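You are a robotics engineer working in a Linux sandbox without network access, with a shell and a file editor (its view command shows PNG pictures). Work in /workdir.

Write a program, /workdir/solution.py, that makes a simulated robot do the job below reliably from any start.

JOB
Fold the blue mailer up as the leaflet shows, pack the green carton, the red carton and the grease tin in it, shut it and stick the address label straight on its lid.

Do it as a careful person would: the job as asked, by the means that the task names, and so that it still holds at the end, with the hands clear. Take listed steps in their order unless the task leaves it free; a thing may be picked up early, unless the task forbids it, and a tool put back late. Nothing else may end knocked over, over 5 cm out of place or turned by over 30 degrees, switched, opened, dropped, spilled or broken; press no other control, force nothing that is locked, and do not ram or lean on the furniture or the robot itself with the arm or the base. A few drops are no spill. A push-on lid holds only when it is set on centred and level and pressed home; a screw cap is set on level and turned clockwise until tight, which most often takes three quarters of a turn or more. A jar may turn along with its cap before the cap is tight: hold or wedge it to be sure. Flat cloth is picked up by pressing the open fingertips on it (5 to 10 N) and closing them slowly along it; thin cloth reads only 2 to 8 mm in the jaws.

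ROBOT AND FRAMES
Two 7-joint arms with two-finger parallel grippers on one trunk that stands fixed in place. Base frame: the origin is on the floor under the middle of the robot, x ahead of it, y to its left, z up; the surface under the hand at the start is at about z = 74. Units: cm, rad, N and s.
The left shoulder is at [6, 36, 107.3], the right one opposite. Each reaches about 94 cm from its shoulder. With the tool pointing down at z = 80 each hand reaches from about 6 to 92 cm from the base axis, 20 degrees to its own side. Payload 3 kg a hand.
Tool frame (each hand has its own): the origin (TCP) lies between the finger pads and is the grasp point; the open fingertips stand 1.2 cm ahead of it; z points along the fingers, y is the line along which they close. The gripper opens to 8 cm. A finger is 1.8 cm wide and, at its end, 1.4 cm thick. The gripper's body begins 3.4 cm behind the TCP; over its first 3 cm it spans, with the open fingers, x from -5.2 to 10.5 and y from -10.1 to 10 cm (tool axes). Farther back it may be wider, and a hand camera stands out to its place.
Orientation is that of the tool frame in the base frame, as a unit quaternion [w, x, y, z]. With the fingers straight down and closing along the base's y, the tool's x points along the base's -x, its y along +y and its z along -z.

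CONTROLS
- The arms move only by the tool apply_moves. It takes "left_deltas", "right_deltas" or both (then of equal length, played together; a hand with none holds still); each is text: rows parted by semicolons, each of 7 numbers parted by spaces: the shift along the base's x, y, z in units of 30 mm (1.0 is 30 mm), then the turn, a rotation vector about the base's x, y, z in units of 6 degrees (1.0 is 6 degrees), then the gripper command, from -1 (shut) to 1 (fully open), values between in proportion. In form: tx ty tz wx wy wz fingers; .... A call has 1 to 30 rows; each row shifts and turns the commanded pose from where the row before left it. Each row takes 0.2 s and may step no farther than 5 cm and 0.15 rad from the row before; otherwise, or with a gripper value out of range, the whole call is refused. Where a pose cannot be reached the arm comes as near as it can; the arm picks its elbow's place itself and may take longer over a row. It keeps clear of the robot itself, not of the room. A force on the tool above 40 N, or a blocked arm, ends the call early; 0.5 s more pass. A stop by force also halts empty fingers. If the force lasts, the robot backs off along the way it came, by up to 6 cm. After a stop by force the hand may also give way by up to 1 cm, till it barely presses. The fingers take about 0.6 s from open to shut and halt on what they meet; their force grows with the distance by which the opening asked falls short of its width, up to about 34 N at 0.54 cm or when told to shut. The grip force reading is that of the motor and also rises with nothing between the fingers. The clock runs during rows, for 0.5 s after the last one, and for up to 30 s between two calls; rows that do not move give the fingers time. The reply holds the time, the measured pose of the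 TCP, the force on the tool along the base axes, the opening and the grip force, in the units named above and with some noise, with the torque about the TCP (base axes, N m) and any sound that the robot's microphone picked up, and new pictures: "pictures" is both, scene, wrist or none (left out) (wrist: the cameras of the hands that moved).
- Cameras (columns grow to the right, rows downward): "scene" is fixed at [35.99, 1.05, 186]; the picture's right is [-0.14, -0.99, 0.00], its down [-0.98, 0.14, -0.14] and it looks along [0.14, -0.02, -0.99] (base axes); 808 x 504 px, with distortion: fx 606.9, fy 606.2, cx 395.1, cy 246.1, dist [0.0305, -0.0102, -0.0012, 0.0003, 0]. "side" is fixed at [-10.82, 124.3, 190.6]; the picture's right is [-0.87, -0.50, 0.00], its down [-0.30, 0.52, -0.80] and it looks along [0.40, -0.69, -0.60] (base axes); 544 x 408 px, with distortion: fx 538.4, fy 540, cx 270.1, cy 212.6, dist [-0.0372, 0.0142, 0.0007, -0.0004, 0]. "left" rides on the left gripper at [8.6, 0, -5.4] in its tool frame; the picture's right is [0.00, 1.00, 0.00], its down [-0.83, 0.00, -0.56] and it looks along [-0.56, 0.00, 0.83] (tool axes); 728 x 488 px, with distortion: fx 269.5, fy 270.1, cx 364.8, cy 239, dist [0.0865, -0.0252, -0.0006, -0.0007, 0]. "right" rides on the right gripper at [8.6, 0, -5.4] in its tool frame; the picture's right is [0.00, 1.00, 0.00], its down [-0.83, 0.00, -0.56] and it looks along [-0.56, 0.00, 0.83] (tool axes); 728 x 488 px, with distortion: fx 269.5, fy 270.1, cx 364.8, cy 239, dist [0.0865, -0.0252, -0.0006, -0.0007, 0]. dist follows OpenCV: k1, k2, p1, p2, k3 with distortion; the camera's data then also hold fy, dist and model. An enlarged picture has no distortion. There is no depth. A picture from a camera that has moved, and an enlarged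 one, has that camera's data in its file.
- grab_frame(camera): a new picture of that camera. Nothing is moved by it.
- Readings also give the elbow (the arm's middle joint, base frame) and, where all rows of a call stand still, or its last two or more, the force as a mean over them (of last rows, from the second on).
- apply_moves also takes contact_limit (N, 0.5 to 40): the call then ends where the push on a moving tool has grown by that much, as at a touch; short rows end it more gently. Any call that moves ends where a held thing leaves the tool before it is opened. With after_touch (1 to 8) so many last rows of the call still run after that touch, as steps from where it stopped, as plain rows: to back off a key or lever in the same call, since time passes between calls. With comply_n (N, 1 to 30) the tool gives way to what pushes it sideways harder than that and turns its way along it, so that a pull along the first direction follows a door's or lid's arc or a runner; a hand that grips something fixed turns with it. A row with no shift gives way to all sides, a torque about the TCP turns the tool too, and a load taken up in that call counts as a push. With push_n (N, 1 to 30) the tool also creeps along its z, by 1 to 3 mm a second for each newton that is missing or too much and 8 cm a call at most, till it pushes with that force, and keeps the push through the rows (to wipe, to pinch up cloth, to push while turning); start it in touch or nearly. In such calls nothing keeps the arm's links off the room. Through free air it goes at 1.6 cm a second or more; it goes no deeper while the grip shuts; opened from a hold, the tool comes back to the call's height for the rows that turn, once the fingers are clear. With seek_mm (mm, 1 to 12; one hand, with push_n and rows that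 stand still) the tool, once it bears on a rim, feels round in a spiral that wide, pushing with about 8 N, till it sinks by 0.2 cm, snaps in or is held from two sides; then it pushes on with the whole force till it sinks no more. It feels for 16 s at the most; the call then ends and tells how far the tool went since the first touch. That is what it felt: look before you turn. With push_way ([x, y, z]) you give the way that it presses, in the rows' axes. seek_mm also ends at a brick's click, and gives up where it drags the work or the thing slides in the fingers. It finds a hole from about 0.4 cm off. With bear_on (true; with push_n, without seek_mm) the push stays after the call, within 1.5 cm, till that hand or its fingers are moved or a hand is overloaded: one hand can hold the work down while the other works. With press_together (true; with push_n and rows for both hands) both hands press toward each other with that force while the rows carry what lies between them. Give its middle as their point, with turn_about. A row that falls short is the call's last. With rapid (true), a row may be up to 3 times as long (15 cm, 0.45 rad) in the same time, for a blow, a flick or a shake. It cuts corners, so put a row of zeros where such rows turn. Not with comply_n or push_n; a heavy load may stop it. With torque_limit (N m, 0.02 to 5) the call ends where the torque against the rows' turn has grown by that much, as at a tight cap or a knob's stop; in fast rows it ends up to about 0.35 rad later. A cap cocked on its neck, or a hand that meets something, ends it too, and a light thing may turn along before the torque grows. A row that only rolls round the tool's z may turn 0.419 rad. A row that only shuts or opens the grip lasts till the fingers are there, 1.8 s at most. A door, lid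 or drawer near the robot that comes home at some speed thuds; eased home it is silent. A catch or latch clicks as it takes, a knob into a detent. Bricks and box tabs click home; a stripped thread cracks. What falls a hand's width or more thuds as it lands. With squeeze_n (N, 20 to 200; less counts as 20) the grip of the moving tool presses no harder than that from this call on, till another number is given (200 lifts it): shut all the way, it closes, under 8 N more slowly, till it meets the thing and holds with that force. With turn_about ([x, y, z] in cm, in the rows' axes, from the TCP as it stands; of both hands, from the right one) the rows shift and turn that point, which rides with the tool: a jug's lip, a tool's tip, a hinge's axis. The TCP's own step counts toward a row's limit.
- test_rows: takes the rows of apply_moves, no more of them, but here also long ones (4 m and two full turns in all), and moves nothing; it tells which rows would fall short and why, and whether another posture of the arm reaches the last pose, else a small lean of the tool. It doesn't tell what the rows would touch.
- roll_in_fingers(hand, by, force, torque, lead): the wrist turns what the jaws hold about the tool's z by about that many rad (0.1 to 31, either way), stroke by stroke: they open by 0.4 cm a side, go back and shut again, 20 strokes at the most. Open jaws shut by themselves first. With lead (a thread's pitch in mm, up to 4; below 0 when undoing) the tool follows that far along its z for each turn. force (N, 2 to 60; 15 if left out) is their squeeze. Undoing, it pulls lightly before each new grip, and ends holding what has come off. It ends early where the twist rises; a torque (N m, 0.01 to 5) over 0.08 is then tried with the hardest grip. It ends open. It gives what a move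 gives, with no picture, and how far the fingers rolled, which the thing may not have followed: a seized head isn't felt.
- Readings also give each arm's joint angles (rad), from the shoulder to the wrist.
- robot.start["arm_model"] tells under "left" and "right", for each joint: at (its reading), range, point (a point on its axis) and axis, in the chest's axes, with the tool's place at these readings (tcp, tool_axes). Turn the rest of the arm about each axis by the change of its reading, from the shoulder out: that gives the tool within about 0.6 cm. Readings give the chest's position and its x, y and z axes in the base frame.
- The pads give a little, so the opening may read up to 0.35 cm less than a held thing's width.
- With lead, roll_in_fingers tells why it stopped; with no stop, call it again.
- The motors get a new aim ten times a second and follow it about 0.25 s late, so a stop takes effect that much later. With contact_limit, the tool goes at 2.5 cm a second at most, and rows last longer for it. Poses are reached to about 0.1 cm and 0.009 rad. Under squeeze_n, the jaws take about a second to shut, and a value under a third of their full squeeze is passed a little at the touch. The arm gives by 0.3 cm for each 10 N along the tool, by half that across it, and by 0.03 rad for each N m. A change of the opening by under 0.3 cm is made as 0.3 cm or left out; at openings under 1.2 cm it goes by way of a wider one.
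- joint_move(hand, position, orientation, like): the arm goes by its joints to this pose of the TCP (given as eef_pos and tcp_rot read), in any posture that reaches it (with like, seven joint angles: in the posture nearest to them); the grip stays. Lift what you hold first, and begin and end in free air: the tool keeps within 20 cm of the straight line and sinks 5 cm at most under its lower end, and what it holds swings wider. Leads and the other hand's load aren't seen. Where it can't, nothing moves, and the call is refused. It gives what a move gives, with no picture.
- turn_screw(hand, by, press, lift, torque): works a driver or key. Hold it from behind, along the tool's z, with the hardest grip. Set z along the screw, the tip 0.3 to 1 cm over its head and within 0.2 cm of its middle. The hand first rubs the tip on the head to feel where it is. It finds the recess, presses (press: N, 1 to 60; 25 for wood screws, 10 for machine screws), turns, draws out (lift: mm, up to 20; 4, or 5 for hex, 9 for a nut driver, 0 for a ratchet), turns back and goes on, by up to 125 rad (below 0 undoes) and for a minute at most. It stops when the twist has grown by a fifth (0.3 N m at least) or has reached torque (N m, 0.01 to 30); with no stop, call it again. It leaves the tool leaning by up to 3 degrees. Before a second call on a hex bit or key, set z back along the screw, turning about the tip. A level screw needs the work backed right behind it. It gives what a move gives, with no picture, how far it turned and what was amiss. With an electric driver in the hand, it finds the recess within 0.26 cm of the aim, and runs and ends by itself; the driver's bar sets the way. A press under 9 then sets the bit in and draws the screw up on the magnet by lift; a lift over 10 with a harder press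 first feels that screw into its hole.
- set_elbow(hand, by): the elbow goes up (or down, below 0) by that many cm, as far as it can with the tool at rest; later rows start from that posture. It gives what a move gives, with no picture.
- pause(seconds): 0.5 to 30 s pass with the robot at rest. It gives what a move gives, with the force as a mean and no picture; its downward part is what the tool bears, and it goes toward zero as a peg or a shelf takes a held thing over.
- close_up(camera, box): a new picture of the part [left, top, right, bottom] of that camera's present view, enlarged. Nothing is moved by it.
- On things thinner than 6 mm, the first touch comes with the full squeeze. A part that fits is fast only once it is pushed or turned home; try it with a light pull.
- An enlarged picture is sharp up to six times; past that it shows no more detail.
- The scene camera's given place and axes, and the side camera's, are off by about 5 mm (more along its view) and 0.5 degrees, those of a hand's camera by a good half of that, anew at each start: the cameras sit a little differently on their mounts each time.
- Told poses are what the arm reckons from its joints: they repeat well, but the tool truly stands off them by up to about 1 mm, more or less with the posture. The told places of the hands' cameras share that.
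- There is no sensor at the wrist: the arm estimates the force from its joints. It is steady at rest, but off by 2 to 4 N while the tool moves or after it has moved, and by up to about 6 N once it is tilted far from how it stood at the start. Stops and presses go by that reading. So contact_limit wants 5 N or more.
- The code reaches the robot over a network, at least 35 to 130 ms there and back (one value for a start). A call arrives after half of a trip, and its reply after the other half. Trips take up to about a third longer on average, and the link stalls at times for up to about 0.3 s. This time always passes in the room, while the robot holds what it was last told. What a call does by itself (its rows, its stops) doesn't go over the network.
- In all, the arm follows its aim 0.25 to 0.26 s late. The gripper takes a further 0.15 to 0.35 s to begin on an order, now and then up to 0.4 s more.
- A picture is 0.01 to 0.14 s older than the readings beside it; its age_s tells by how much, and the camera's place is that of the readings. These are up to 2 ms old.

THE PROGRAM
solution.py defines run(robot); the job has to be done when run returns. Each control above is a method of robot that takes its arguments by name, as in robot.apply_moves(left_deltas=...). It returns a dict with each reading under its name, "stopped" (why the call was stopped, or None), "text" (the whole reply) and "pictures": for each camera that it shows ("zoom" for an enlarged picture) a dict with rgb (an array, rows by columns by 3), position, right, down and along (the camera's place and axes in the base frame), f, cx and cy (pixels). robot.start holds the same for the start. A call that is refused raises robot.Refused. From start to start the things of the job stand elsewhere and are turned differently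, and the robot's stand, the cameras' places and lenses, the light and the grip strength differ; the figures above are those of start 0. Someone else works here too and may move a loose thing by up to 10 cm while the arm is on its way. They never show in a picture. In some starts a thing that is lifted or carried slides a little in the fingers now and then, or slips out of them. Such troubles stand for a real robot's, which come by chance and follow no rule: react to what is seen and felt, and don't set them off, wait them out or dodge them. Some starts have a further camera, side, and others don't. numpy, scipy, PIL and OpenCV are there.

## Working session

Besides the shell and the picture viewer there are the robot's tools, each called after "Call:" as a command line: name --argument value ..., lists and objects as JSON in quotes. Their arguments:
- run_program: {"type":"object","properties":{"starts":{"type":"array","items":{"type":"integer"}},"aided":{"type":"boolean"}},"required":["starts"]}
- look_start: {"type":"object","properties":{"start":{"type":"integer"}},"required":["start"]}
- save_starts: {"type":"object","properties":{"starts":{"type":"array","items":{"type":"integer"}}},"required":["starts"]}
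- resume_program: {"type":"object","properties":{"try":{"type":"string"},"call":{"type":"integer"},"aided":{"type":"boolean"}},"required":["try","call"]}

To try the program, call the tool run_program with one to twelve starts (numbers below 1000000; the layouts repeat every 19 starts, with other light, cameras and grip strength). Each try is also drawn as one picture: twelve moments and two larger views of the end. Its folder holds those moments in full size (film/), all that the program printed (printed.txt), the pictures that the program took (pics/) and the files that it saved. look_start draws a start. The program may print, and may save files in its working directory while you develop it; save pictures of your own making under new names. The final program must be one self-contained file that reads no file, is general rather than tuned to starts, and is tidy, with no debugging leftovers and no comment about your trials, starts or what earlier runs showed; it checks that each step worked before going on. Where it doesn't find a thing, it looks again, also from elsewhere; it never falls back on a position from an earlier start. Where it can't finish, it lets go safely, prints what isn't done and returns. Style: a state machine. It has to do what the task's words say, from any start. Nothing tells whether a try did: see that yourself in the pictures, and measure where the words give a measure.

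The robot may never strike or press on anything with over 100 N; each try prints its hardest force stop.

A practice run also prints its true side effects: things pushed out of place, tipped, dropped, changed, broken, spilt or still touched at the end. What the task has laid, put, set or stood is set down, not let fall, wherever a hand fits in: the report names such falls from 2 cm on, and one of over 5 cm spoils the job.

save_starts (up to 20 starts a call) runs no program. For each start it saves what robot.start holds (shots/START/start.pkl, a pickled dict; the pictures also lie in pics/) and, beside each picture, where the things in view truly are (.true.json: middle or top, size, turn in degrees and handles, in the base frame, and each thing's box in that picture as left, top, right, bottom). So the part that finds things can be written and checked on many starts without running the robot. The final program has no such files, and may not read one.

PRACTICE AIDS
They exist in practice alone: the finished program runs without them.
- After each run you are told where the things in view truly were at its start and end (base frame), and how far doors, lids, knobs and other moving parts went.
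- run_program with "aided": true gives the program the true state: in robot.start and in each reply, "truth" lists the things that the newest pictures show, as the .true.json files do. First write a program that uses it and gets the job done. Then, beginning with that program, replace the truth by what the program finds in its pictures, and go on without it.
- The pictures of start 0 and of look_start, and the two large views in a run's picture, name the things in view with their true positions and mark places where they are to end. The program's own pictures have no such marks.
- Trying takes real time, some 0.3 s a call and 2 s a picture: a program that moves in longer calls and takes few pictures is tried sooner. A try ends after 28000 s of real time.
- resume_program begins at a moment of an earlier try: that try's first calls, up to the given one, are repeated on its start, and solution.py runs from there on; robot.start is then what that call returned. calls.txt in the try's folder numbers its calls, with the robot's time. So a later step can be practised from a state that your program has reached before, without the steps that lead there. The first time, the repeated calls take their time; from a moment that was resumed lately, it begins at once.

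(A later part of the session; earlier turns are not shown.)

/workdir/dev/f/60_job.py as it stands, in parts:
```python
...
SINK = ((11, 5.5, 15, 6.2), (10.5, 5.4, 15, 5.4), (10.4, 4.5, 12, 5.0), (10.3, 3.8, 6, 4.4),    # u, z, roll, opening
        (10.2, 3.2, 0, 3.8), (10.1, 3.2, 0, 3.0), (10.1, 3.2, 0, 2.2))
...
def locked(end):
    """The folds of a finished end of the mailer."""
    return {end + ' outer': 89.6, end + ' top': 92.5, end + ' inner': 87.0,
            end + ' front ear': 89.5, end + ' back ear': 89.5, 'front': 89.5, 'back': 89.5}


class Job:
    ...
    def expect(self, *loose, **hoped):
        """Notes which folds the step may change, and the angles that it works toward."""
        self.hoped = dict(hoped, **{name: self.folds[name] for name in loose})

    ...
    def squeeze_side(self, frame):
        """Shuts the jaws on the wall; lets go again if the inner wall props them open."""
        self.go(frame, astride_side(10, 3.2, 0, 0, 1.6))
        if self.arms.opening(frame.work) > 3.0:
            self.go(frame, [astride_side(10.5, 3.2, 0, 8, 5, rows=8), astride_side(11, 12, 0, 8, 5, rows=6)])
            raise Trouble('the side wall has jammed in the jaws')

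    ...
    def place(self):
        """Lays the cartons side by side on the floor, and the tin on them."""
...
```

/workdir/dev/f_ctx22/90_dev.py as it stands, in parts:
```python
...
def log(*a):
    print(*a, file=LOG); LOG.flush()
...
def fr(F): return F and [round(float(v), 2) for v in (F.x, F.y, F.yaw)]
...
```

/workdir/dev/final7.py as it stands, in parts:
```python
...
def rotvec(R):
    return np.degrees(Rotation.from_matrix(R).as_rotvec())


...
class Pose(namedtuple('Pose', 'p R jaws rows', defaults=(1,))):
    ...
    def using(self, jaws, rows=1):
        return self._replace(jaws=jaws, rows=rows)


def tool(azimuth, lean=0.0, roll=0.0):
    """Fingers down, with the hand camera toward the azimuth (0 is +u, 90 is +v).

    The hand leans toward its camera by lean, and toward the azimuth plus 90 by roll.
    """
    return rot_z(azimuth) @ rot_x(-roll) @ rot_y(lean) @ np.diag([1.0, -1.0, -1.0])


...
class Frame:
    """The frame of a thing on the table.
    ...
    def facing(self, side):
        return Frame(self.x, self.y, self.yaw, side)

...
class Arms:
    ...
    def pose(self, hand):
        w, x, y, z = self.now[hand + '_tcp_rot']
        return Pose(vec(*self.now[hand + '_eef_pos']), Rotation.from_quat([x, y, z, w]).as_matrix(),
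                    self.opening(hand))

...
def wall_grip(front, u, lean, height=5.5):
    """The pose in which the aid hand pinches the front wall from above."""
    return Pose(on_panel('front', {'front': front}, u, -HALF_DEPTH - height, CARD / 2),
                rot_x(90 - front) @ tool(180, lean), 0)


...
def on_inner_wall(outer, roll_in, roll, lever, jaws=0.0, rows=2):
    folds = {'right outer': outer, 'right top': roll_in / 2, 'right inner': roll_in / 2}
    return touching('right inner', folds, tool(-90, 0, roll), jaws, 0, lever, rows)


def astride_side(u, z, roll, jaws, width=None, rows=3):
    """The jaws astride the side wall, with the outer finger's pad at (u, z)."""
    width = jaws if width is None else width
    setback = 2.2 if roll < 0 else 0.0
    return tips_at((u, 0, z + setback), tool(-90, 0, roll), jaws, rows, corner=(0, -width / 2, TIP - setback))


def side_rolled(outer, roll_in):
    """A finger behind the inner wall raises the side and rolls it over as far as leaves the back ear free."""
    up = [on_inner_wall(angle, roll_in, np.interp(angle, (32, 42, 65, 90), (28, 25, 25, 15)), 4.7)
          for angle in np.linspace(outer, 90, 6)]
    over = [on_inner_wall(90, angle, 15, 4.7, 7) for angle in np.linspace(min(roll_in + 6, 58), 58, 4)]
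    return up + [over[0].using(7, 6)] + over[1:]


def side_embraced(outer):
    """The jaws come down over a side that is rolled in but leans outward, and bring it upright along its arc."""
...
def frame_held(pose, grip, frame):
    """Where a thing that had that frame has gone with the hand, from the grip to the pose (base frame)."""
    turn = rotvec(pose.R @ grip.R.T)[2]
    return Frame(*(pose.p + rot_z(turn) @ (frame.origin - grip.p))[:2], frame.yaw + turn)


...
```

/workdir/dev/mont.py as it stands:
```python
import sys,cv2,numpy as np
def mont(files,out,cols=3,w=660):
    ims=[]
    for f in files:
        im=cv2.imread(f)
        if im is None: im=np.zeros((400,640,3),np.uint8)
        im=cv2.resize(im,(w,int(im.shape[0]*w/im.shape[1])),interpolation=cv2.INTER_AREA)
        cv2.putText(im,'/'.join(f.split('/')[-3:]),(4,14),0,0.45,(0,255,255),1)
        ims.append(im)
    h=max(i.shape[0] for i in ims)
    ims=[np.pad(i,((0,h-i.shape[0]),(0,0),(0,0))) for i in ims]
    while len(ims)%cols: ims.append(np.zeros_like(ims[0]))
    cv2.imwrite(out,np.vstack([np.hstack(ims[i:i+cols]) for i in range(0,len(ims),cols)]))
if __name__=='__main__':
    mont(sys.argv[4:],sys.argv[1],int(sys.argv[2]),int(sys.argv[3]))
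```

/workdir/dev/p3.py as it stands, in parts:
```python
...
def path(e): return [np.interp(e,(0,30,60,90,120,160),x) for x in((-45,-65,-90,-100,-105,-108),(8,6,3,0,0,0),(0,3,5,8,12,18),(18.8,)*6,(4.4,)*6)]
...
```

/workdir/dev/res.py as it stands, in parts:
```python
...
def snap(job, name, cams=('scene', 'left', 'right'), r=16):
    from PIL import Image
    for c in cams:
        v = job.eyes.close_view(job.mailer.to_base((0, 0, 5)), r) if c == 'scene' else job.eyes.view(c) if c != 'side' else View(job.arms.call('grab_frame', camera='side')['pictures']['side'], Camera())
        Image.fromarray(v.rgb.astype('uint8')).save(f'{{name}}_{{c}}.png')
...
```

View /workdir/v/m1.png

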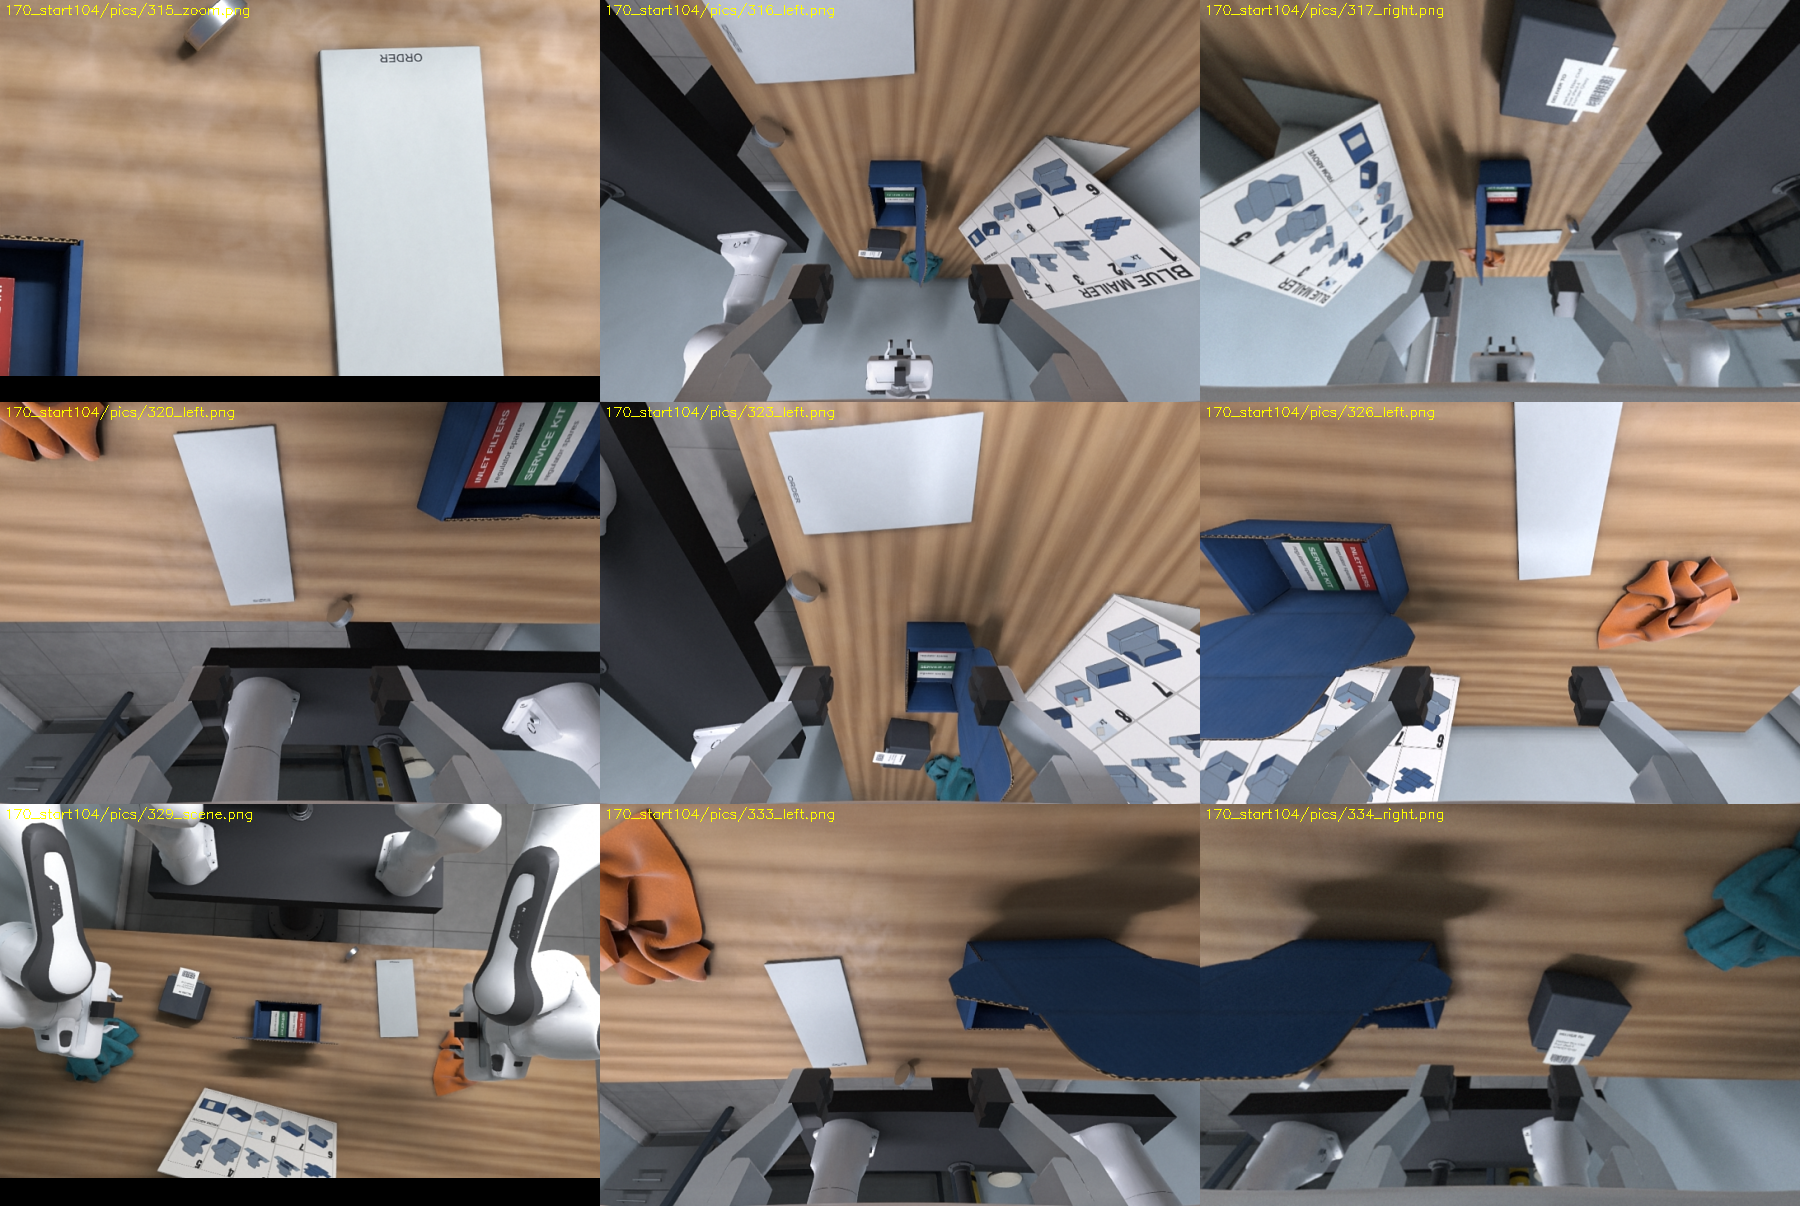

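```bash
cd /workdir; grep -n "== side_wall\|== centre" runs/170_start142/log.txt; grep -A32 "== side_wall" runs/170_start142/log.txt | grep -v "^STATE" | sed -n 36,80p | cut -c1-170
```

```text
106:== side_wall call 101
151:== side_wall call 151
153:== side_wall call 151
196:== side_wall call 199
198:== centre call 199
210:== centre call 213
#152 t=368 approach:1439 | l e0.08 F1,1,1 o4.02 el19,28 
      LOOK approach:1440<take_front_wall:1460<side_wall:1618 [56.98, -0.53, -89.8] d=0.07 s=0.66  | 
#156 t=372 take_front_wall:1461 | l e0.06 F-1,0,0 o0.27 el26,27 
#157 t=374 carry:1487 | l e0.09 F1,0,-2 o0.27 el25,27 
#158 t=376 carry:1490 | l e0.11 F0,0,-1 o0.27 el23,34 
#159 t=379 carry:1493 | l e0.05 F0,0,0 o0.27 el25,34 
#160 t=380 carry:1498 | l e0.05 F0,0,0 o0.27 el25,34 
      LOOK side_wall:1620 [57.4, 16.11, -89.77] d=0.22 s=0.73  | 
#164 t=385 fold_ears:1648 | r e0.09 F-1,0,-2 o8.00 el35,-27 
#165 t=391 fold_ears:1649 | r e0.04 F-3,0,-1 o8.00 el18,-10 
#166 t=396 pause 
#167 t=398 fold_ears:1652 | r e0.10 F-2,0,0 o8.00 el19,-19 
#168 t=404 fold_ears:1655 | r e0.09 F-2,0,0 o8.00 el22,-14 
#169 t=409 pause 
#170 t=412 fold_ears:1659 | r e0.10 F-3,2,-1 o8.00 el17,-21 
      LOOK fold_ears:1660<side_wall:1625 [57.47, 16.33, -89.67] d=0.24 s=0.61  RB=83 RF=80 | 
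#174 t=416 get_under_side:1672 | l e0.04 F-1,-1,-2 o0.27 el21,34 | r e0.05 F-4,1,-2 o0.00 el19,-28 
#175 t=418 get_under_side:1673 | r e0.13 F-2,-2,-2 o0.00 el25,-22 
#176 t=421 get_under_side:1674 | l e0.05 F0,0,-1 o0.27 el25,34 | r e0.06 F-2,-2,0 o0.00 el25,-22 
#177 t=427 side_wall:1627 | r e0.02 F-2,-1,-2 o7.02 el21,-16 
#178 t=428 leave_front_wall:1467 | l e0.05 F0,1,-1 o3.47 el25,34 
#179 t=430 leave_front_wall:1470 | l e0.09 F1,0,0 o3.98 el7,34 
#180 t=432 side_wall:1636 | r e0.11 F-1,1,0 o7.06 el22,-15 
#181 t=434 lock_side:1685 | r e0.03 F-2,0,1 o6.24 el22,-14 
#182 t=435 lock_side:1685 | r e0.06 F-2,1,0 o5.46 el22,-14 
#183 t=436 lock_side:1685 | r e0.24 F-5,0,3 o4.95 el22,-14 
#184 t=438 lock_side:1685 | r e0.12 F-3,0,0 o4.41 el21,-12 
#185 t=440 lock_side:1685 | r e0.14 F-3,-1,-1 o3.63 el21,-11 
#186 t=441 lock_side:1685 | r e0.06 F-1,0,-1 o3.00 el21,-11 
#187 t=442 lock_side:1685 | r e0.13 F-3,0,1 o1.95 el21,-11 stopped in row 3 (right hand): the held thing left the tool; the commanded pose is now the meas
#188 t=443 squeeze_side:1700 | r e0.16 F-2,2,4 o1.68 el21,-11 
--
== side_wall call 199
== centre call 199
#200 t=464 approach:1439 | l e0.14 F-2,0,0 o3.39 el17,33 
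      LOOK approach:1440<anchor:1479<move_box:1716<centre:1709 [57.68, 15.94, -89.84] d=0.04 s=0.72  | 
#204 t=468 anchor:1480 | l e0.09 F-2,0,-1 o0.27 el26,35 
#205 t=470 carry:1487 | l e0.04 F-1,-1,-2 o0.27 el24,35 
#206 t=472 carry:1490 | l e0.11 F-1,0,-2 o0.27 el27,29 
#207 t=474 carry:1493 | l e0.09 F-2,-2,0 o0.27 el27,28 
#208 t=475 carry:1498 | l e0.09 F-2,-2,-1 o0.27 el27,28 
#209 t=479 move_box:1718 | l e0.10 F0,-1,0 o3.35 el8,32 
#210 t=481 stand_back:1431 | l e0.11 F1,-2,1 o3.35 el12,36 | r e0.04 F-4,2,0 o4.49 el12,-37 
      LOOK stand_back:1433<move_box:1719<centre:1709 [56.98, 0.08, -89.53] d=0.12 s=0.78  lid=0 | 
== centre call 213
```

```bash
cd /workdir; for s in 142 123 104 9; do echo == $s; grep "lock_side\|squeeze_side" runs/170_start$s/log.txt | cut -c1-125 | awk '{printf "%s %s %s %s %s%s | ", $3,$6,$7,$8,($0~/click/?"CLICK":""),($0~/stopped/?"STOP":"")} END{print ""}' | sed 's/lock_side://g; s/squeeze_side:/S/g'; done
cat > dev/c1.py <<'EOF'
def custom(job):
    A = job.arms
    F0 = Frame(0, 0, -90, 1); h = F0.work
    frame = frame_held(A.pose(h), F0.place(astride_side(10.1, 3.2, 0, 2.2)), F0).facing(1)
    job.mailer = Frame(frame.x, frame.y, frame.yaw)
    log(fr(frame), job.side, job.folds)
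    job.folds.update({'right back ear': 83, 'right front ear': 80})
    job.expect('lid', **locked('right'))
    A.aim[h] = A.aim[h].using(2.2)
    snap(job, 'a', ('scene', 'right'))
    try:
        job.squeeze_side(frame)
    except Trouble as e:
        print('T', e)
    snap(job, 'b', ('scene', 'right'))
    job.interrupted = 'side_wall'
    return 'recover'
EOF
python3 dev/res.py runs/170_start142 151 dev/c1.py STOP=pick
```

```text
== 142
1685 e0.09 F0,0,2 o6.16  | 1685 e0.08 F1,0,2 o5.38  | 1685 e0.12 F-2,-1,3 o4.99  | 1685 e0.10 F-1,-2,2 o4.41  | 1685 e0.08 F-2,-2,3 o3.86  | 1685 e0.11 F-2,-2,0 o3.00  | 1685 e0.08 F-1,0,-1 o2.15  | S1700 e0.19 F-1,0,3 o1.72  | 1688 e0.20 F-2,-2,3 o1.17  | 1688 e0.19 F-3,0,6 o1.09  | 1688 e0.14 F-1,0,2 o0.90  | 1691 e0.23 F-3,1,5 o1.29 CLICK | 1694 e0.06 F-1,0,-3 o3.24  | 1695 e0.09 F-2,-1,-1 o4.52  | 1685 e0.03 F-2,0,1 o6.24  | 1685 e0.06 F-2,1,0 o5.46  | 1685 e0.24 F-5,0,3 o4.95  | 1685 e0.12 F-3,0,0 o4.41  | 1685 e0.14 F-3,-1,-1 o3.63  | 1685 e0.06 F-1,0,-1 o3.00  | 1685 e0.13 F-3,0,1 o1.95 STOP | S1700 e0.16 F-2,2,4 o1.68  | 1688 e0.16 F-3,1,5 o1.05  | 1688 e0.18 F-3,0,5 o1.01  | 1688 e0.18 F-5,0,3 o0.97  | 1691 e0.18 F-1,-1,2 o1.29 CLICK | 1694 e0.08 F-2,1,-1 o3.20  | 1695 e0.07 F-4,2,-1 o4.49  | 
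== 123
1685 e0.05 F0,-1,3 o6.22  | 1685 e0.08 F1,-1,3 o5.42  | 1685 e0.20 F-1,1,5 o5.02  | 1685 e0.13 F0,-1,3 o4.43  | 1685 e0.08 F1,0,3 o3.61  | 1685 e0.08 F0,0,2 o3.04  | 1685 e0.07 F-1,0,2 o2.08  | S1700 e0.27 F-2,-2,10 o0.90  | 1688 e0.27 F-1,-2,5 o0.90  | 1691 e0.30 F-1,1,6 o1.26 CLICK | 1694 e0.06 F0,0,1 o3.15  | 1695 e0.02 F1,0,1 o4.45  | 1685 e0.07 F1,1,1 o6.24  | 1685 e0.08 F0,1,2 o5.44  | 1685 e0.30 F0,1,5 o5.04  | 1685 e0.06 F0,2,2 o4.37  | 1685 e0.09 F0,1,1 o3.78  | 1685 e0.06 F1,2,0 o2.81  | 1685 e0.10 F0,2,3 o2.08  | S1700 e0.21 F0,2,7 o0.90  | 1688 e0.20 F0,4,4 o0.90  | 1691 e0.33 F-1,2,5 o1.26 CLICK | 1694 e0.05 F1,0,1 o3.15  | 1695 e0.14 F0,1,-1 o4.45  | 
== 104
1685 e0.12 F-1,-1,2 o6.23  | 1685 e0.06 F-2,0,2 o5.45  | 1685 e0.25 F0,-1,6 o5.05  | 1685 e0.16 F-1,0,2 o4.38  | 1685 e0.14 F1,-1,2 o3.77  | 1685 e0.05 F0,0,0 o3.02  | 1685 e0.07 F0,0,1 o2.15  | S1700 e0.25 F0,1,6 o0.90  | 1688 e0.25 F0,-3,6 o0.90  | 1691 e0.35 F0,1,5 o1.28 CLICK | 1694 e0.07 F-1,1,0 o3.19  | 1695 e0.05 F1,-1,1 o4.49  | 1685 e0.05 F0,1,1 o6.21  | 1685 e0.06 F0,0,2 o5.42  | 1685 e0.22 F0,-1,3 o5.02  | 1685 e0.11 F0,0,2 o4.41  | 1685 e0.07 F-1,-1,3 o3.89  | 1685 e0.08 F0,-1,0 o2.87  | 1685 e0.10 F1,0,1 o2.15  | S1700 e0.31 F1,1,4 o0.90  | 1688 e0.28 F1,2,4 o0.90  | 1691 e0.31 F0,-3,6 o1.28 CLICK | 1694 e0.02 F1,-1,0 o3.19  | 1695 e0.04 F0,0,-1 o4.47  | 
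== 9
1685 e0.05 F-1,2,3 o6.18  | 1685 e0.04 F0,1,2 o5.40  | 1685 e0.16 F-2,2,6 o4.98  | 1685 e0.07 F0,-1,4 o4.41  | 1685 e0.09 F-1,0,2 o3.84  | 1685 e0.08 F-1,1,2 o2.73  | 1685 e0.04 F-1,-1,1 o2.22  | S1700 e0.18 F0,0,4 o0.90  | 1688 e0.16 F-1,-1,3 o0.90  | 1691 e0.29 F-1,1,5 o1.23 CLICK | 1694 e0.04 F0,1,0 o3.24  | 1695 e0.04 F-1,1,0 o4.44  | 1685 e0.07 F2,2,-1 o6.18  | 1685 e0.05 F3,1,0 o5.37  | 1685 e0.25 F2,0,3 o4.98  | 1685 e0.08 F2,-1,2 o4.41  | 1685 e0.09 F1,0,1 o3.81  | 1685 e0.05 F1,0,0 o3.03  | 1685 e0.07 F0,-1,0 o2.13  | S1700 e0.24 F1,0,4 o1.68  | 1688 e0.20 F-1,1,3 o1.08  | 1688 e0.20 F0,-4,4 o1.05  | 1688 e0.20 F-1,-5,4 o1.02  | 1688 e0.16 F-1,-3,2 o0.99  | 1691 e0.29 F0,-1,4 o1.23 CLICK | 1694 e0.03 F0,1,-1 o3.15  | 1695 e0.12 F0,3,0 o4.47  | 
side_wall 151 [57.03, -0.55, -89.91]
```

Call:
resume_program --try "runs/160_start142" --call 151

```text
start 142: the program ran to its end; ended at 608 s after 159 calls; force stops 5, the hardest at 57 N; side effects: none; picture: runs/171_start142/film.png
truly, at the start (base frame, cm): blue mailer middle [46.0, 3.1, 74.1], turned -100.0 degrees; green carton middle [55.3, 35.2, 75.6], turned -85.0 degrees; blue mailer inside top [46.4, 3.0, 74.3], turned -100.0 degrees; red carton middle [47.5, 34.5, 75.6], turned -85.0 degrees; grease tin middle [39.9, 33.9, 75.6], turned -85.0 degrees; address label middle [47.0, -31.1, 81.5], turned -101.0 degrees; blue mailer right back ear middle [52.8, -10.3, 74.1], turned to 0.0 degrees (shut 90.0, open 0.0); blue mailer right outer wall middle [43.8, -10.0, 74.1], turned to -0.0 degrees (shut 90.0, open 0.0); order board middle [47.3, 34.5, 74.4], turned -85.0 degrees; blue mailer right wall top middle [43.1, -13.8, 74.1], turned to 0.0 degrees (shut 90.0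, open 0.0); blue mailer right lid wing middle [61.9, -11.1, 74.1], turned to 0.0 degrees (shut 90.0, open 0.0); blue mailer right inner wall middle [42.5, -17.4, 74.1], turned to 0.0 degrees (shut 90.0, open 0.0); label feeder middle [51.2, -31.9, 77.7], turned -101.0 degrees; blue mailer back wall middle [55.0, 1.5, 74.1], turned to -0.0 degrees (shut 90.0, open 0.0); blue mailer left inner wall middle [49.5, 23.6, 74.1], turned to 0.0 degrees (shut 90.0, open 0.0); blue mailer lid middle [63.8, 0.0, 74.1], turned to -0.0 degrees (shut 90.0, open 0.0)
truly, at the end (base frame, cm): blue mailer middle [57.8, 20.5, 74.1], turned -90.0 degrees; green carton middle [55.0, 36.8, 75.6], turned -82.0 degrees; blue mailer inside top [58.2, 20.5, 74.3], turned -90.0 degrees; red carton middle [47.3, 35.8, 75.6], turned -82.0 degrees; grease tin middle [39.7, 34.7, 75.6], turned -82.0 degrees; address label middle [47.0, -31.1, 81.5], turned -101.0 degrees; blue mailer tuck flap middle [63.5, 20.5, 95.1], turned to 1.0 degrees (shut 90.0, open 0.0); blue mailer left lid wing middle [63.6, 31.8, 86.5], turned to 0.0 degrees (shut 90.0, open 0.0); blue mailer left wall top middle [57.9, 30.1, 81.1], turned to 80.7 degrees (shut 90.0, open 0.0); blue mailer lid middle [63.5, 20.5, 86.5], turned to 0.2 degrees (shut 90.0, open 0.0); blue mailer left outer wall middle [57.9, 30.4, 77.6], turned to 89.7 degrees (shut 90.0, open 0.0); blue mailer left inner wall middle [57.9, 29.7, 77.8], turned to 98.6 degrees (shut 90.0, open 0.0); label feeder middle [51.2, -31.9, 77.7], turned -101.0 degrees; blue mailer left back ear middle [61.0, 30.0, 77.5], turned to 89.5 degrees (shut 90.0, open 0.0); blue mailer left front ear middle [54.7, 30.1, 77.5], turned to 89.5 degrees (shut 90.0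, open 0.0); order board middle [47.0, 35.9, 74.4], turned -82.0 degrees
truly, parts that move: blue mailer right back ear turns from 90 (shut) to 0 (open) degrees: 0 at the start, 0 to 90.2 on the way, 85.6 at the end; blue mailer right outer wall turns from 90 (shut) to 0 (open) degrees: -0 at the start, -0 to 89.7 on the way, 45.9 at the end; blue mailer right wall top turns from 90 (shut) to 0 (open) degrees: 0 at the start, 0 to 88.2 on the way, 48.3 at the end; blue mailer right lid wing turns from 90 (shut) to 0 (open) degrees: 0 at the start, 0 to 1.4 on the way, 1.2 at the end; blue mailer right inner wall turns from 90 (shut) to 0 (open) degrees: 0 at the start, 0 to 127.2 on the way, 72.3 at the end; blue mailer back wall turns from 90 (shut) to 0 (open) degrees: -0 at the start, -0 to 89.4 on the way, 89.4 at the end; blue mailer left inner wall turns from 90 (shut) to 0 (open) degrees: 0 at the start, 0 to 98.9 on the way, 98.6 at the end; blue mailer lid turns from 90 (shut) to 0 (open) degrees: -0 at the start, -0 to 0.8 on the way, 0.2 at the end
T the side wall has jammed in the jaws
side_wall: stopped in row 1 (right hand): the force on the tool passed its limit at 53 N (the readings are from after the stop); the commanded pose is now the measured one
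side_wall: stopped in row 1 (right hand): the force on the tool passed its limit at 46 N (the readings are from after the stop); the commanded pose is now the measured one
side_wall: stopped in row 1 (right hand): the force on the tool passed its limit at 57 N (the readings are from after the stop); the commanded pose is now the measured one
side_wall: stopped in row 1 (right hand): the force on the tool passed its limit at 45 N (the readings are from after the stop); the commanded pose is now the measured one
side_wall: stopped in row 1 (right hand): the force on the tool passed its limit at 51 N (the readings are from after the stop); the commanded pose is now the measured one
Not done: fold the mailer, pack the green carton, pack the red carton, pack the grease tin, shut the lid, stick the label
```

```bash
cd /workdir; grep -v "^STATE\|^CAL" runs/171_start142/log.txt | cut -c1-200 | head -70; R=runs/171_start142; python3 dev/mont.py v/m1.png 2 700 $R/a_scene.png $R/a_right.png $R/b_scene.png $R/b_right.png
```

```text
[57.39, 15.99, -89.66] 1 {'floor': 0.0, 'front': 89.5, 'back': 89.5, 'lid': 1.233236703374264, 'tuck': 0.0, 'right outer': 0.0, 'right top': 0.0, 'right inner': 0.0, 'right front ear': -10.48322553899
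#4 t=374 squeeze_side:1700 | r e0.02 F-4,2,-1 o4.29 el22,-12 
#5 t=377 squeeze_side:1702 | r e0.08 F-2,1,-1 o8.00 el20,-14 
== recover call 7
#8 t=380 withdraw:2069 | l e0.01 F-1,0,-2 o5.97 el8,40 | r e0.01 F-2,1,-1 o8.00 el20,-14 
#9 t=381 withdraw:2069 | l e0.05 F0,-1,-2 o5.97 el5,42 | r e0.09 F-2,1,-1 o8.00 el19,-15 
#10 t=383 withdraw:2069 | l e0.06 F0,0,-2 o5.97 el-3,44 | r e0.05 F-3,2,0 o8.00 el14,-26 
#11 t=386 withdraw:2072 | l e0.06 F1,0,-1 o5.97 el12,38 | r e0.14 F-2,1,-1 o8.00 el11,-42 
#12 t=389 joint_move | r e0.05 F-2,0,-2 o8.00 el12,-37 
   posture right [ 1.15 -0.21 -1.25  2.13  0.21  1.11 -1.76] [-0.08 -0.06 -0.07  2.12  0.41  1.17 -1.91]
#13 t=390 stand_back:1431 | l e0.08 F1,-1,-1 o5.97 el12,38 | r e0.06 F-2,0,-2 o8.00 el12,-37 
      LOOK stand_back:1433<recover:2048 [59.21, 17.59, -95.85] d=3.51 s=0.82  Ro=49 Rt=54 Ri=59 RF=90 RB=90 F=89 B=90 lid=1 | 
== side_wall call 16
#17 t=395 approach:1439 | l e0.07 F0,1,-1 o3.98 el18,30 
      LOOK approach:1440<take_front_wall:1460<side_wall:1618 [59.25, 17.58, -95.91] d=0.05 s=0.66  | 
#21 t=399 take_front_wall:1461 | l e0.05 F0,1,-1 o0.27 el24,26 
#22 t=401 carry:1487 | l e0.04 F1,0,-2 o0.27 el23,26 
#23 t=402 carry:1490 | l e0.08 F1,-2,0 o0.27 el21,26 
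#24 t=404 carry:1493 | l e0.03 F0,1,-1 o0.27 el22,25 
#25 t=405 carry:1498 | l e0.03 F0,1,0 o0.27 el22,25 
      LOOK side_wall:1620 [57.44, 16.0, -89.64] d=0.09 s=0.69  | 
#29 t=407 leave_front_wall:1467 | l e0.03 F0,1,-1 o3.47 el22,25 
#30 t=409 leave_front_wall:1470 | l e0.07 F2,-1,-1 o3.98 el7,40 
#31 t=416 side_wall:1636 | r e0.09 F-3,1,-3 o5.58 el26,-20 
#32 t=417 side_wall:1636 | r e0.03 F-4,-1,-2 o5.58 el25,-18 
#33 t=418 lock_side:1685 | r e0.19 F-5,0,3 o6.20 el26,-18 
#34 t=420 lock_side:1685 | r e0.42 F-4,-3,8 o5.42 el26,-18 
#35 t=421 lock_side:1685 | r e1.48 F-8,-4,26 o5.19 el25,-18 
#36 t=422 lock_side:1685 | r e1.50 F-5,2,4 o5.19 el25,-18 stopped in row 1 (right hand): the force on the tool passed its limit at 53 N (the readings are
TROUBLE stopped in row 1 (right hand): the force on the tool passed its limit at 53 N (the readings are from after the stop); the commanded pose is now the measured one
== recover call 36
#37 t=424 withdraw:2069 | l e0.02 F1,1,-1 o5.97 el7,40 | r e0.10 F-2,0,0 o7.22 el25,-18 
#38 t=425 withdraw:2069 | l e0.06 F1,0,-2 o5.97 el5,41 | r e0.13 F-2,0,-1 o7.22 el24,-19 
#39 t=427 withdraw:2069 | l e0.03 F1,-1,-2 o5.97 el-3,44 | r e0.18 F-3,3,-2 o7.22 el17,-28 
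#40 t=430 withdraw:2072 | l e0.05 F-1,2,-1 o5.97 el12,38 | r e0.11 F-4,1,-1 o7.22 el12,-37 
#41 t=431 stand_back:1431 | l e0.10 F0,1,0 o5.97 el12,38 | r e0.04 F-3,1,-2 o7.22 el12,-37 
      LOOK stand_back:1433<recover:2048 [57.68, 19.34, -89.32] d=3.41 s=0.80  Ro=49 Rt=52 Ri=63 RF=100 RB=90 F=89 B=90 lid=0 | 
== side_wall call 44
#45 t=437 approach:1439 | l e0.06 F2,1,0 o3.98 el16,32 
      LOOK approach:1440<take_front_wall:1460<side_wall:1618 [57.71, 19.33, -89.29] d=0.04 s=0.63  | 
#49 t=442 take_front_wall:1461 | l e0.09 F0,0,0 o0.27 el23,26 
#50 t=444 carry:1487 | l e0.05 F-1,0,-2 o0.27 el22,27 
#51 t=445 carry:1490 | l e0.12 F0,-1,0 o0.27 el21,26 
#52 t=447 carry:1493 | l e0.07 F0,0,-1 o0.27 el22,26 
#53 t=448 carry:1498 | l e0.07 F0,0,-1 o0.27 el22,26 
      LOOK side_wall:1620 [57.33, 15.85, -90.18] d=0.11 s=0.66  | 
#57 t=450 leave_front_wall:1467 | l e0.07 F0,0,0 o3.47 el22,26 
#58 t=452 leave_front_wall:1470 | l e0.16 F1,-1,-2 o3.98 el7,40 
#59 t=459 side_wall:1636 | r e0.05 F-3,0,-2 o5.62 el23,-17 
#60 t=460 side_wall:1636 | r e0.07 F-3,0,-1 o5.62 el23,-16 
#61 t=461 lock_side:1685 | r e0.25 F-4,-2,3 o6.24 el23,-16 
#62 t=462 lock_side:1685 | r e0.38 F-4,-1,7 o5.38 el23,-16 
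#63 t=464 lock_side:1685 | r e1.52 F-8,-4,25 o5.03 el23,-15 
#64 t=465 lock_side:1685 | r e1.58 F-4,0,3 o4.95 el23,-15 stopped in row 1 (right hand): the force on the tool passed its limit at 46 N (the readings are
TROUBLE stopped in row 1 (right hand): the force on the tool passed its limit at 46 N (the readings are from after the stop); the commanded pose is now the measured one
== recover call 64
#65 t=467 withdraw:2069 | l e0.01 F-1,0,-1 o5.97 el7,40 | r e0.01 F-3,2,-1 o6.98 el23,-15 
#66 t=468 withdraw:2069 | l e0.07 F-1,-2,-2 o5.97 el5,41 | r e0.10 F-2,0,0 o6.98 el22,-16 
#67 t=470 withdraw:2069 | l e0.06 F1,-1,-3 o5.97 el-2,44 | r e0.21 F-2,-1,-4 o6.98 el16,-27 
#68 t=473 withdraw:2072 | l e0.08 F0,-2,1 o5.97 el12,38 | r e0.12 F-4,1,-2 o6.98 el12,-38 
#69 t=474 stand_back:1431 | l e0.11 F0,-2,0 o5.97 el12,38 | r e0.07 F-4,1,-3 o6.98 el12,-38 
      LOOK stand_back:1433<recover:2048 [57.59, 19.72, -90.4] d=3.92 s=0.79  Ro=46 Rt=57 Ri=61 RF=100 RB=89 F=89 B=90 lid=1 | 
== side_wall call 72
#73 t=479 approach:1439 | l e0.16 F1,1,-1 o3.98 el16,32 
      LOOK approach:1440<take_front_wall:1460<side_wall:1618 [57.62, 19.72, -90.4] d=0.03 s=0.65  | 
#77 t=484 take_front_wall:1461 | l e0.06 F0,0,0 o0.27 el23,26 
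#78 t=485 carry:1487 | l e0.10 F0,-1,-2 o0.27 el22,27 
#79 t=486 carry:1490 | l e0.06 F2,-1,-2 o0.27 el21,26 
#80 t=489 carry:1493 | l e0.06 F1,0,0 o0.27 el22,25 
#81 t=489 carry:1498 | l e0.05 F1,0,0 o0.27 el22,25 
```

View /workdir/v/m1.png

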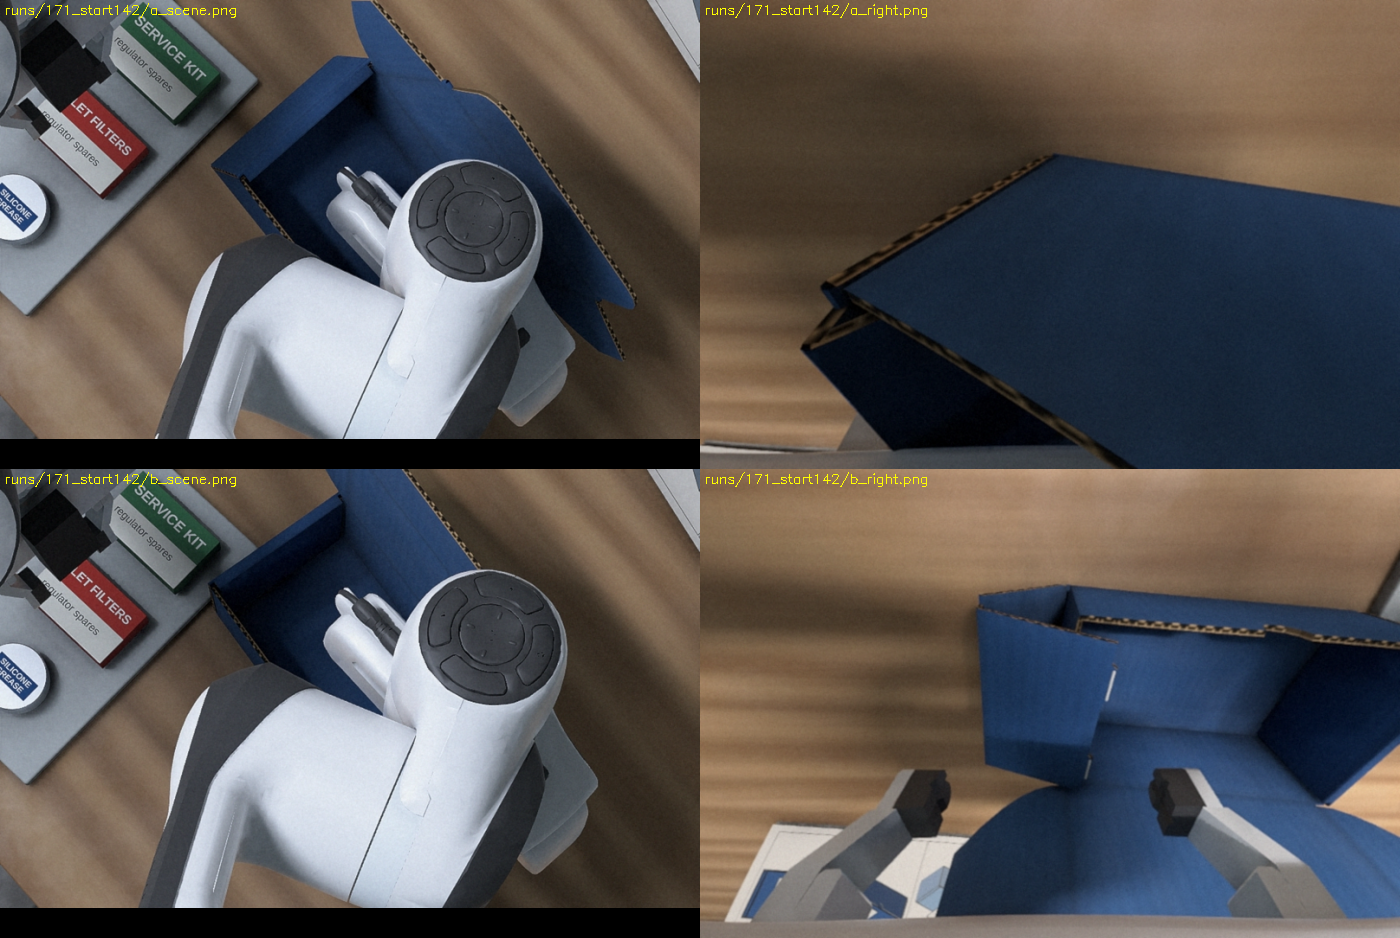

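```bash
cd /workdir; cat dev/f/20_card.py | sed -n 1,87p; cat dev/f/[0-6]*.py > /tmp/lib.py; cat > /tmp/q.py <<'EOF'
import sys; sys.path.insert(0,'/tmp')
from lib import *
np.set_printoptions(precision=2, suppress=True)
for p in side_rolled(32,14): print('rolled', p.p, p.jaws, rotvec(p.R@tool(-90).T))
for a in (69,80): print('onward', on_inner_wall(90, a, 15, 4.7, 7).p)
print(astride_side(11.6,5.6,15,7).p)
for l in SINK: print('sink', astride_side(*l).p)
for p in side_embraced(49): print('emb', p.p, p.jaws, rotvec(p.R@tool(-90).T))
print(wall_grip(89.5,-5.5,21).p)
EOF
python3 /tmp/q.py
```

```text
# ---------------------------------------------------------------- the mailer's blank

CARD = 0.3
HALF_DEPTH = 5.66       # from the floor's middle to the front and back creases
WALL = 6.9              # the front wall's height
RIDGE = 23.53           # the tuck flap's crease on the blank
RIM = 7.05              # the height of the shut lid
LABEL_U = 2.0           # where the leaflet shows the label on the lid
END = {1: 'right', -1: 'left'}

Panel = namedtuple('Panel', 'parent hinge outward outline')


def blank_panels():
    """Each panel: what it hangs on, a point of its crease, its way out from there, its flat outline."""
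    def both(half):
        return np.array(half + [(-u, v) for u, v in reversed(half)])

    panels = {
        'floor': Panel(None, (0, 5.66), (0, -1), both([(9.83, -5.66), (9.83, 5.66)])),
        'front': Panel('floor', (0, -5.66), (0, -1), both([(9.58, -5.66), (9.58, -12.56)])),
        'back': Panel('floor', (0, 5.66), (0, 1), both([(9.58, 5.66), (9.58, 12.6)])),
        'lid': Panel('back', (0, 12.59), (0, 1), both([(8.8, 12.59), (8.8, 23.58)])),
        'tuck': Panel('lid', (0, RIDGE), (0, 1), both([(8.26, RIDGE), (8.26, 27.7), (7.6, 29.2), (6.1, 29.88)]))}
    ear = [(9.48, 12.38), (12.3, 12.2), (14.8, 10.8), (14.8, 6.35), (14.35, 5.96), (9.48, 5.96)]
    wing = [(8.7, 12.83), (9.7, 12.95), (10.7, 13.35), (11.8, 14.05), (12.9, 15.1), (14.72, 17.5),
            (14.72, 20.8), (8.7, 22.93)]
    for sign, end in END.items():
        for name, parent, outline in (
                ('outer', 'floor', [(9.83, -5.8), (16.85, -5.8), (16.85, 5.8), (9.83, 5.8)]),
                ('top', end + ' outer', [(16.73, -5.42), (17.41, -5.4), (17.41, 5.4), (16.73, 5.42)]),
                ('inner', end + ' top', [(17.41, -5.4), (24.16, -5.1), (24.16, 5.1), (17.41, 5.4)]),
                ('front ear', 'front', [(u, -v) for u, v in ear]),
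                ('back ear', 'back', ear),
                ('wing', 'lid', wing)):
            panels[f'{end} {name}'] = Panel(parent, (sign * outline[0][0], 0), (sign, 0),
                                            np.array(outline) * (sign, 1))
    return panels


PANELS = blank_panels()


def placement(name, folds):
    """The turn and shift that take a panel from the flat blank into the mailer's frame."""
    panel = PANELS[name]
    R, t = placement(panel.parent, folds) if panel.parent else (np.eye(3), np.zeros(3))
    hinge = vec(*panel.hinge, CARD / 2)
    Q = rot(vec(panel.outward[1], -panel.outward[0], 0) * folds.get(name, 0.0))
    return R @ Q, t + R @ (hinge - Q @ hinge)


def on_panel(name, folds, u, v, depth=0.0):
    """Where a point of the flat blank is once folded; depth 0 is the face that ends up outside."""
    R, t = placement(name, folds)
    return R @ vec(u, v, depth) + t


def finger_points(jaws, fingers):
    """The fingers' edges in the tool frame, from the tips back."""
    z = np.arange(TIP, -2.6, -0.1)
    half_width = np.interp(-z, [-TIP, -0.93, 0.67, 2.57], [0.55, 0.87, 0.87, 1.0])
    thickness = np.interp(-z, [0.67, 2.57], [FINGER, 2.8])
    return np.array([[sx * half_width[i], sy * (jaws / 2 + outer * thickness[i]), z[i]]
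                     for i in range(len(z)) for sy in fingers for sx in (-1, 1) for outer in (0, 1)])


def touching(name, folds, R, jaws, along, lever, rows=2, gap=0.0, fingers=(1,)):
    """The pose at which the fingers bear on a panel's outer face.

    The fingertip's nearest corner is lever from the crease, and its middle at along on the crease.
    """
    panel = PANELS[name]
    out = vec(*panel.outward, 0)
    crease = np.abs(np.cross(out, rise(1)))
    hinge = vec(*panel.hinge, 0) @ out
    Q, t = placement(name, folds)
    points = finger_points(jaws, fingers) @ R.T @ Q
    tip = points[:4 * len(fingers)]
    p = out * (hinge + lever - (tip @ out).min()) + crease * (along - (tip @ crease).mean())
    points = points + p
    span = panel.outline @ crease[:2]
    over = ((points @ out <= (panel.outline @ out[:2]).max())
            & (points @ crease >= span.min()) & (points @ crease <= span.max()))
    return Pose(Q @ (p - rise(points[over, 2].max() + gap)) + t, R, jaws, rows)


rolled [21.95  0.    7.49] 0.0 [-0. 28.  0.]
rolled [20.01  0.    9.71] 0.0 [-0. 25.  0.]
rolled [17.79  0.   11.4 ] 0.0 [-0. 25.  0.]
rolled [15.55  0.   12.7 ] 0.0 [-0.   24.28 -0.  ]
rolled [13.    0.   13.55] 0.0 [-0.   19.64 -0.  ]
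rolled [10.32  0.   13.86] 0.0 [-0. 15.  0.]
rolled [13.07  0.   12.92] 7 [-0. 15.  0.]
rolled [11.76  0.   12.6 ] 7 [-0. 15.  0.]
rolled [10.55  0.   11.93] 7 [-0. 15.  0.]
rolled [ 9.53  0.   10.95] 7 [-0. 15.  0.]
onward [8.88 0.   9.91]
onward [8.5  0.   8.87]
[ 8.55 -0.    7.74]
sink [ 8.34 -0.    7.54]
sink [ 8.22 -0.    7.34]
sink [ 8.22 -0.    6.27]
sink [ 8.25 -0.    5.3 ]
sink [ 8.3  -0.    4.48]
sink [ 8.6  -0.    4.48]
sink [ 9.   -0.    4.48]
emb [13.63 -0.   16.35] 7.1 [-0.  30.3  0. ]
emb [13.63 -0.    7.35] 7.1 [-0.  30.3  0. ]
emb [12.78 -0.    6.97] 5.6 [-0.  30.3  0. ]
emb [11.74 -0.    7.52] 5.6 [-0.   26.48  0.  ]
emb [10.62 -0.    7.91] 5.6 [-0.   22.65  0.  ]
emb [ 9.44 -0.    8.14] 5.6 [-0.   18.83 -0.  ]
emb [ 8.22 -0.    8.19] 5.6 [-0. 15.  0.]
[-5.5  -5.71  5.65]
```

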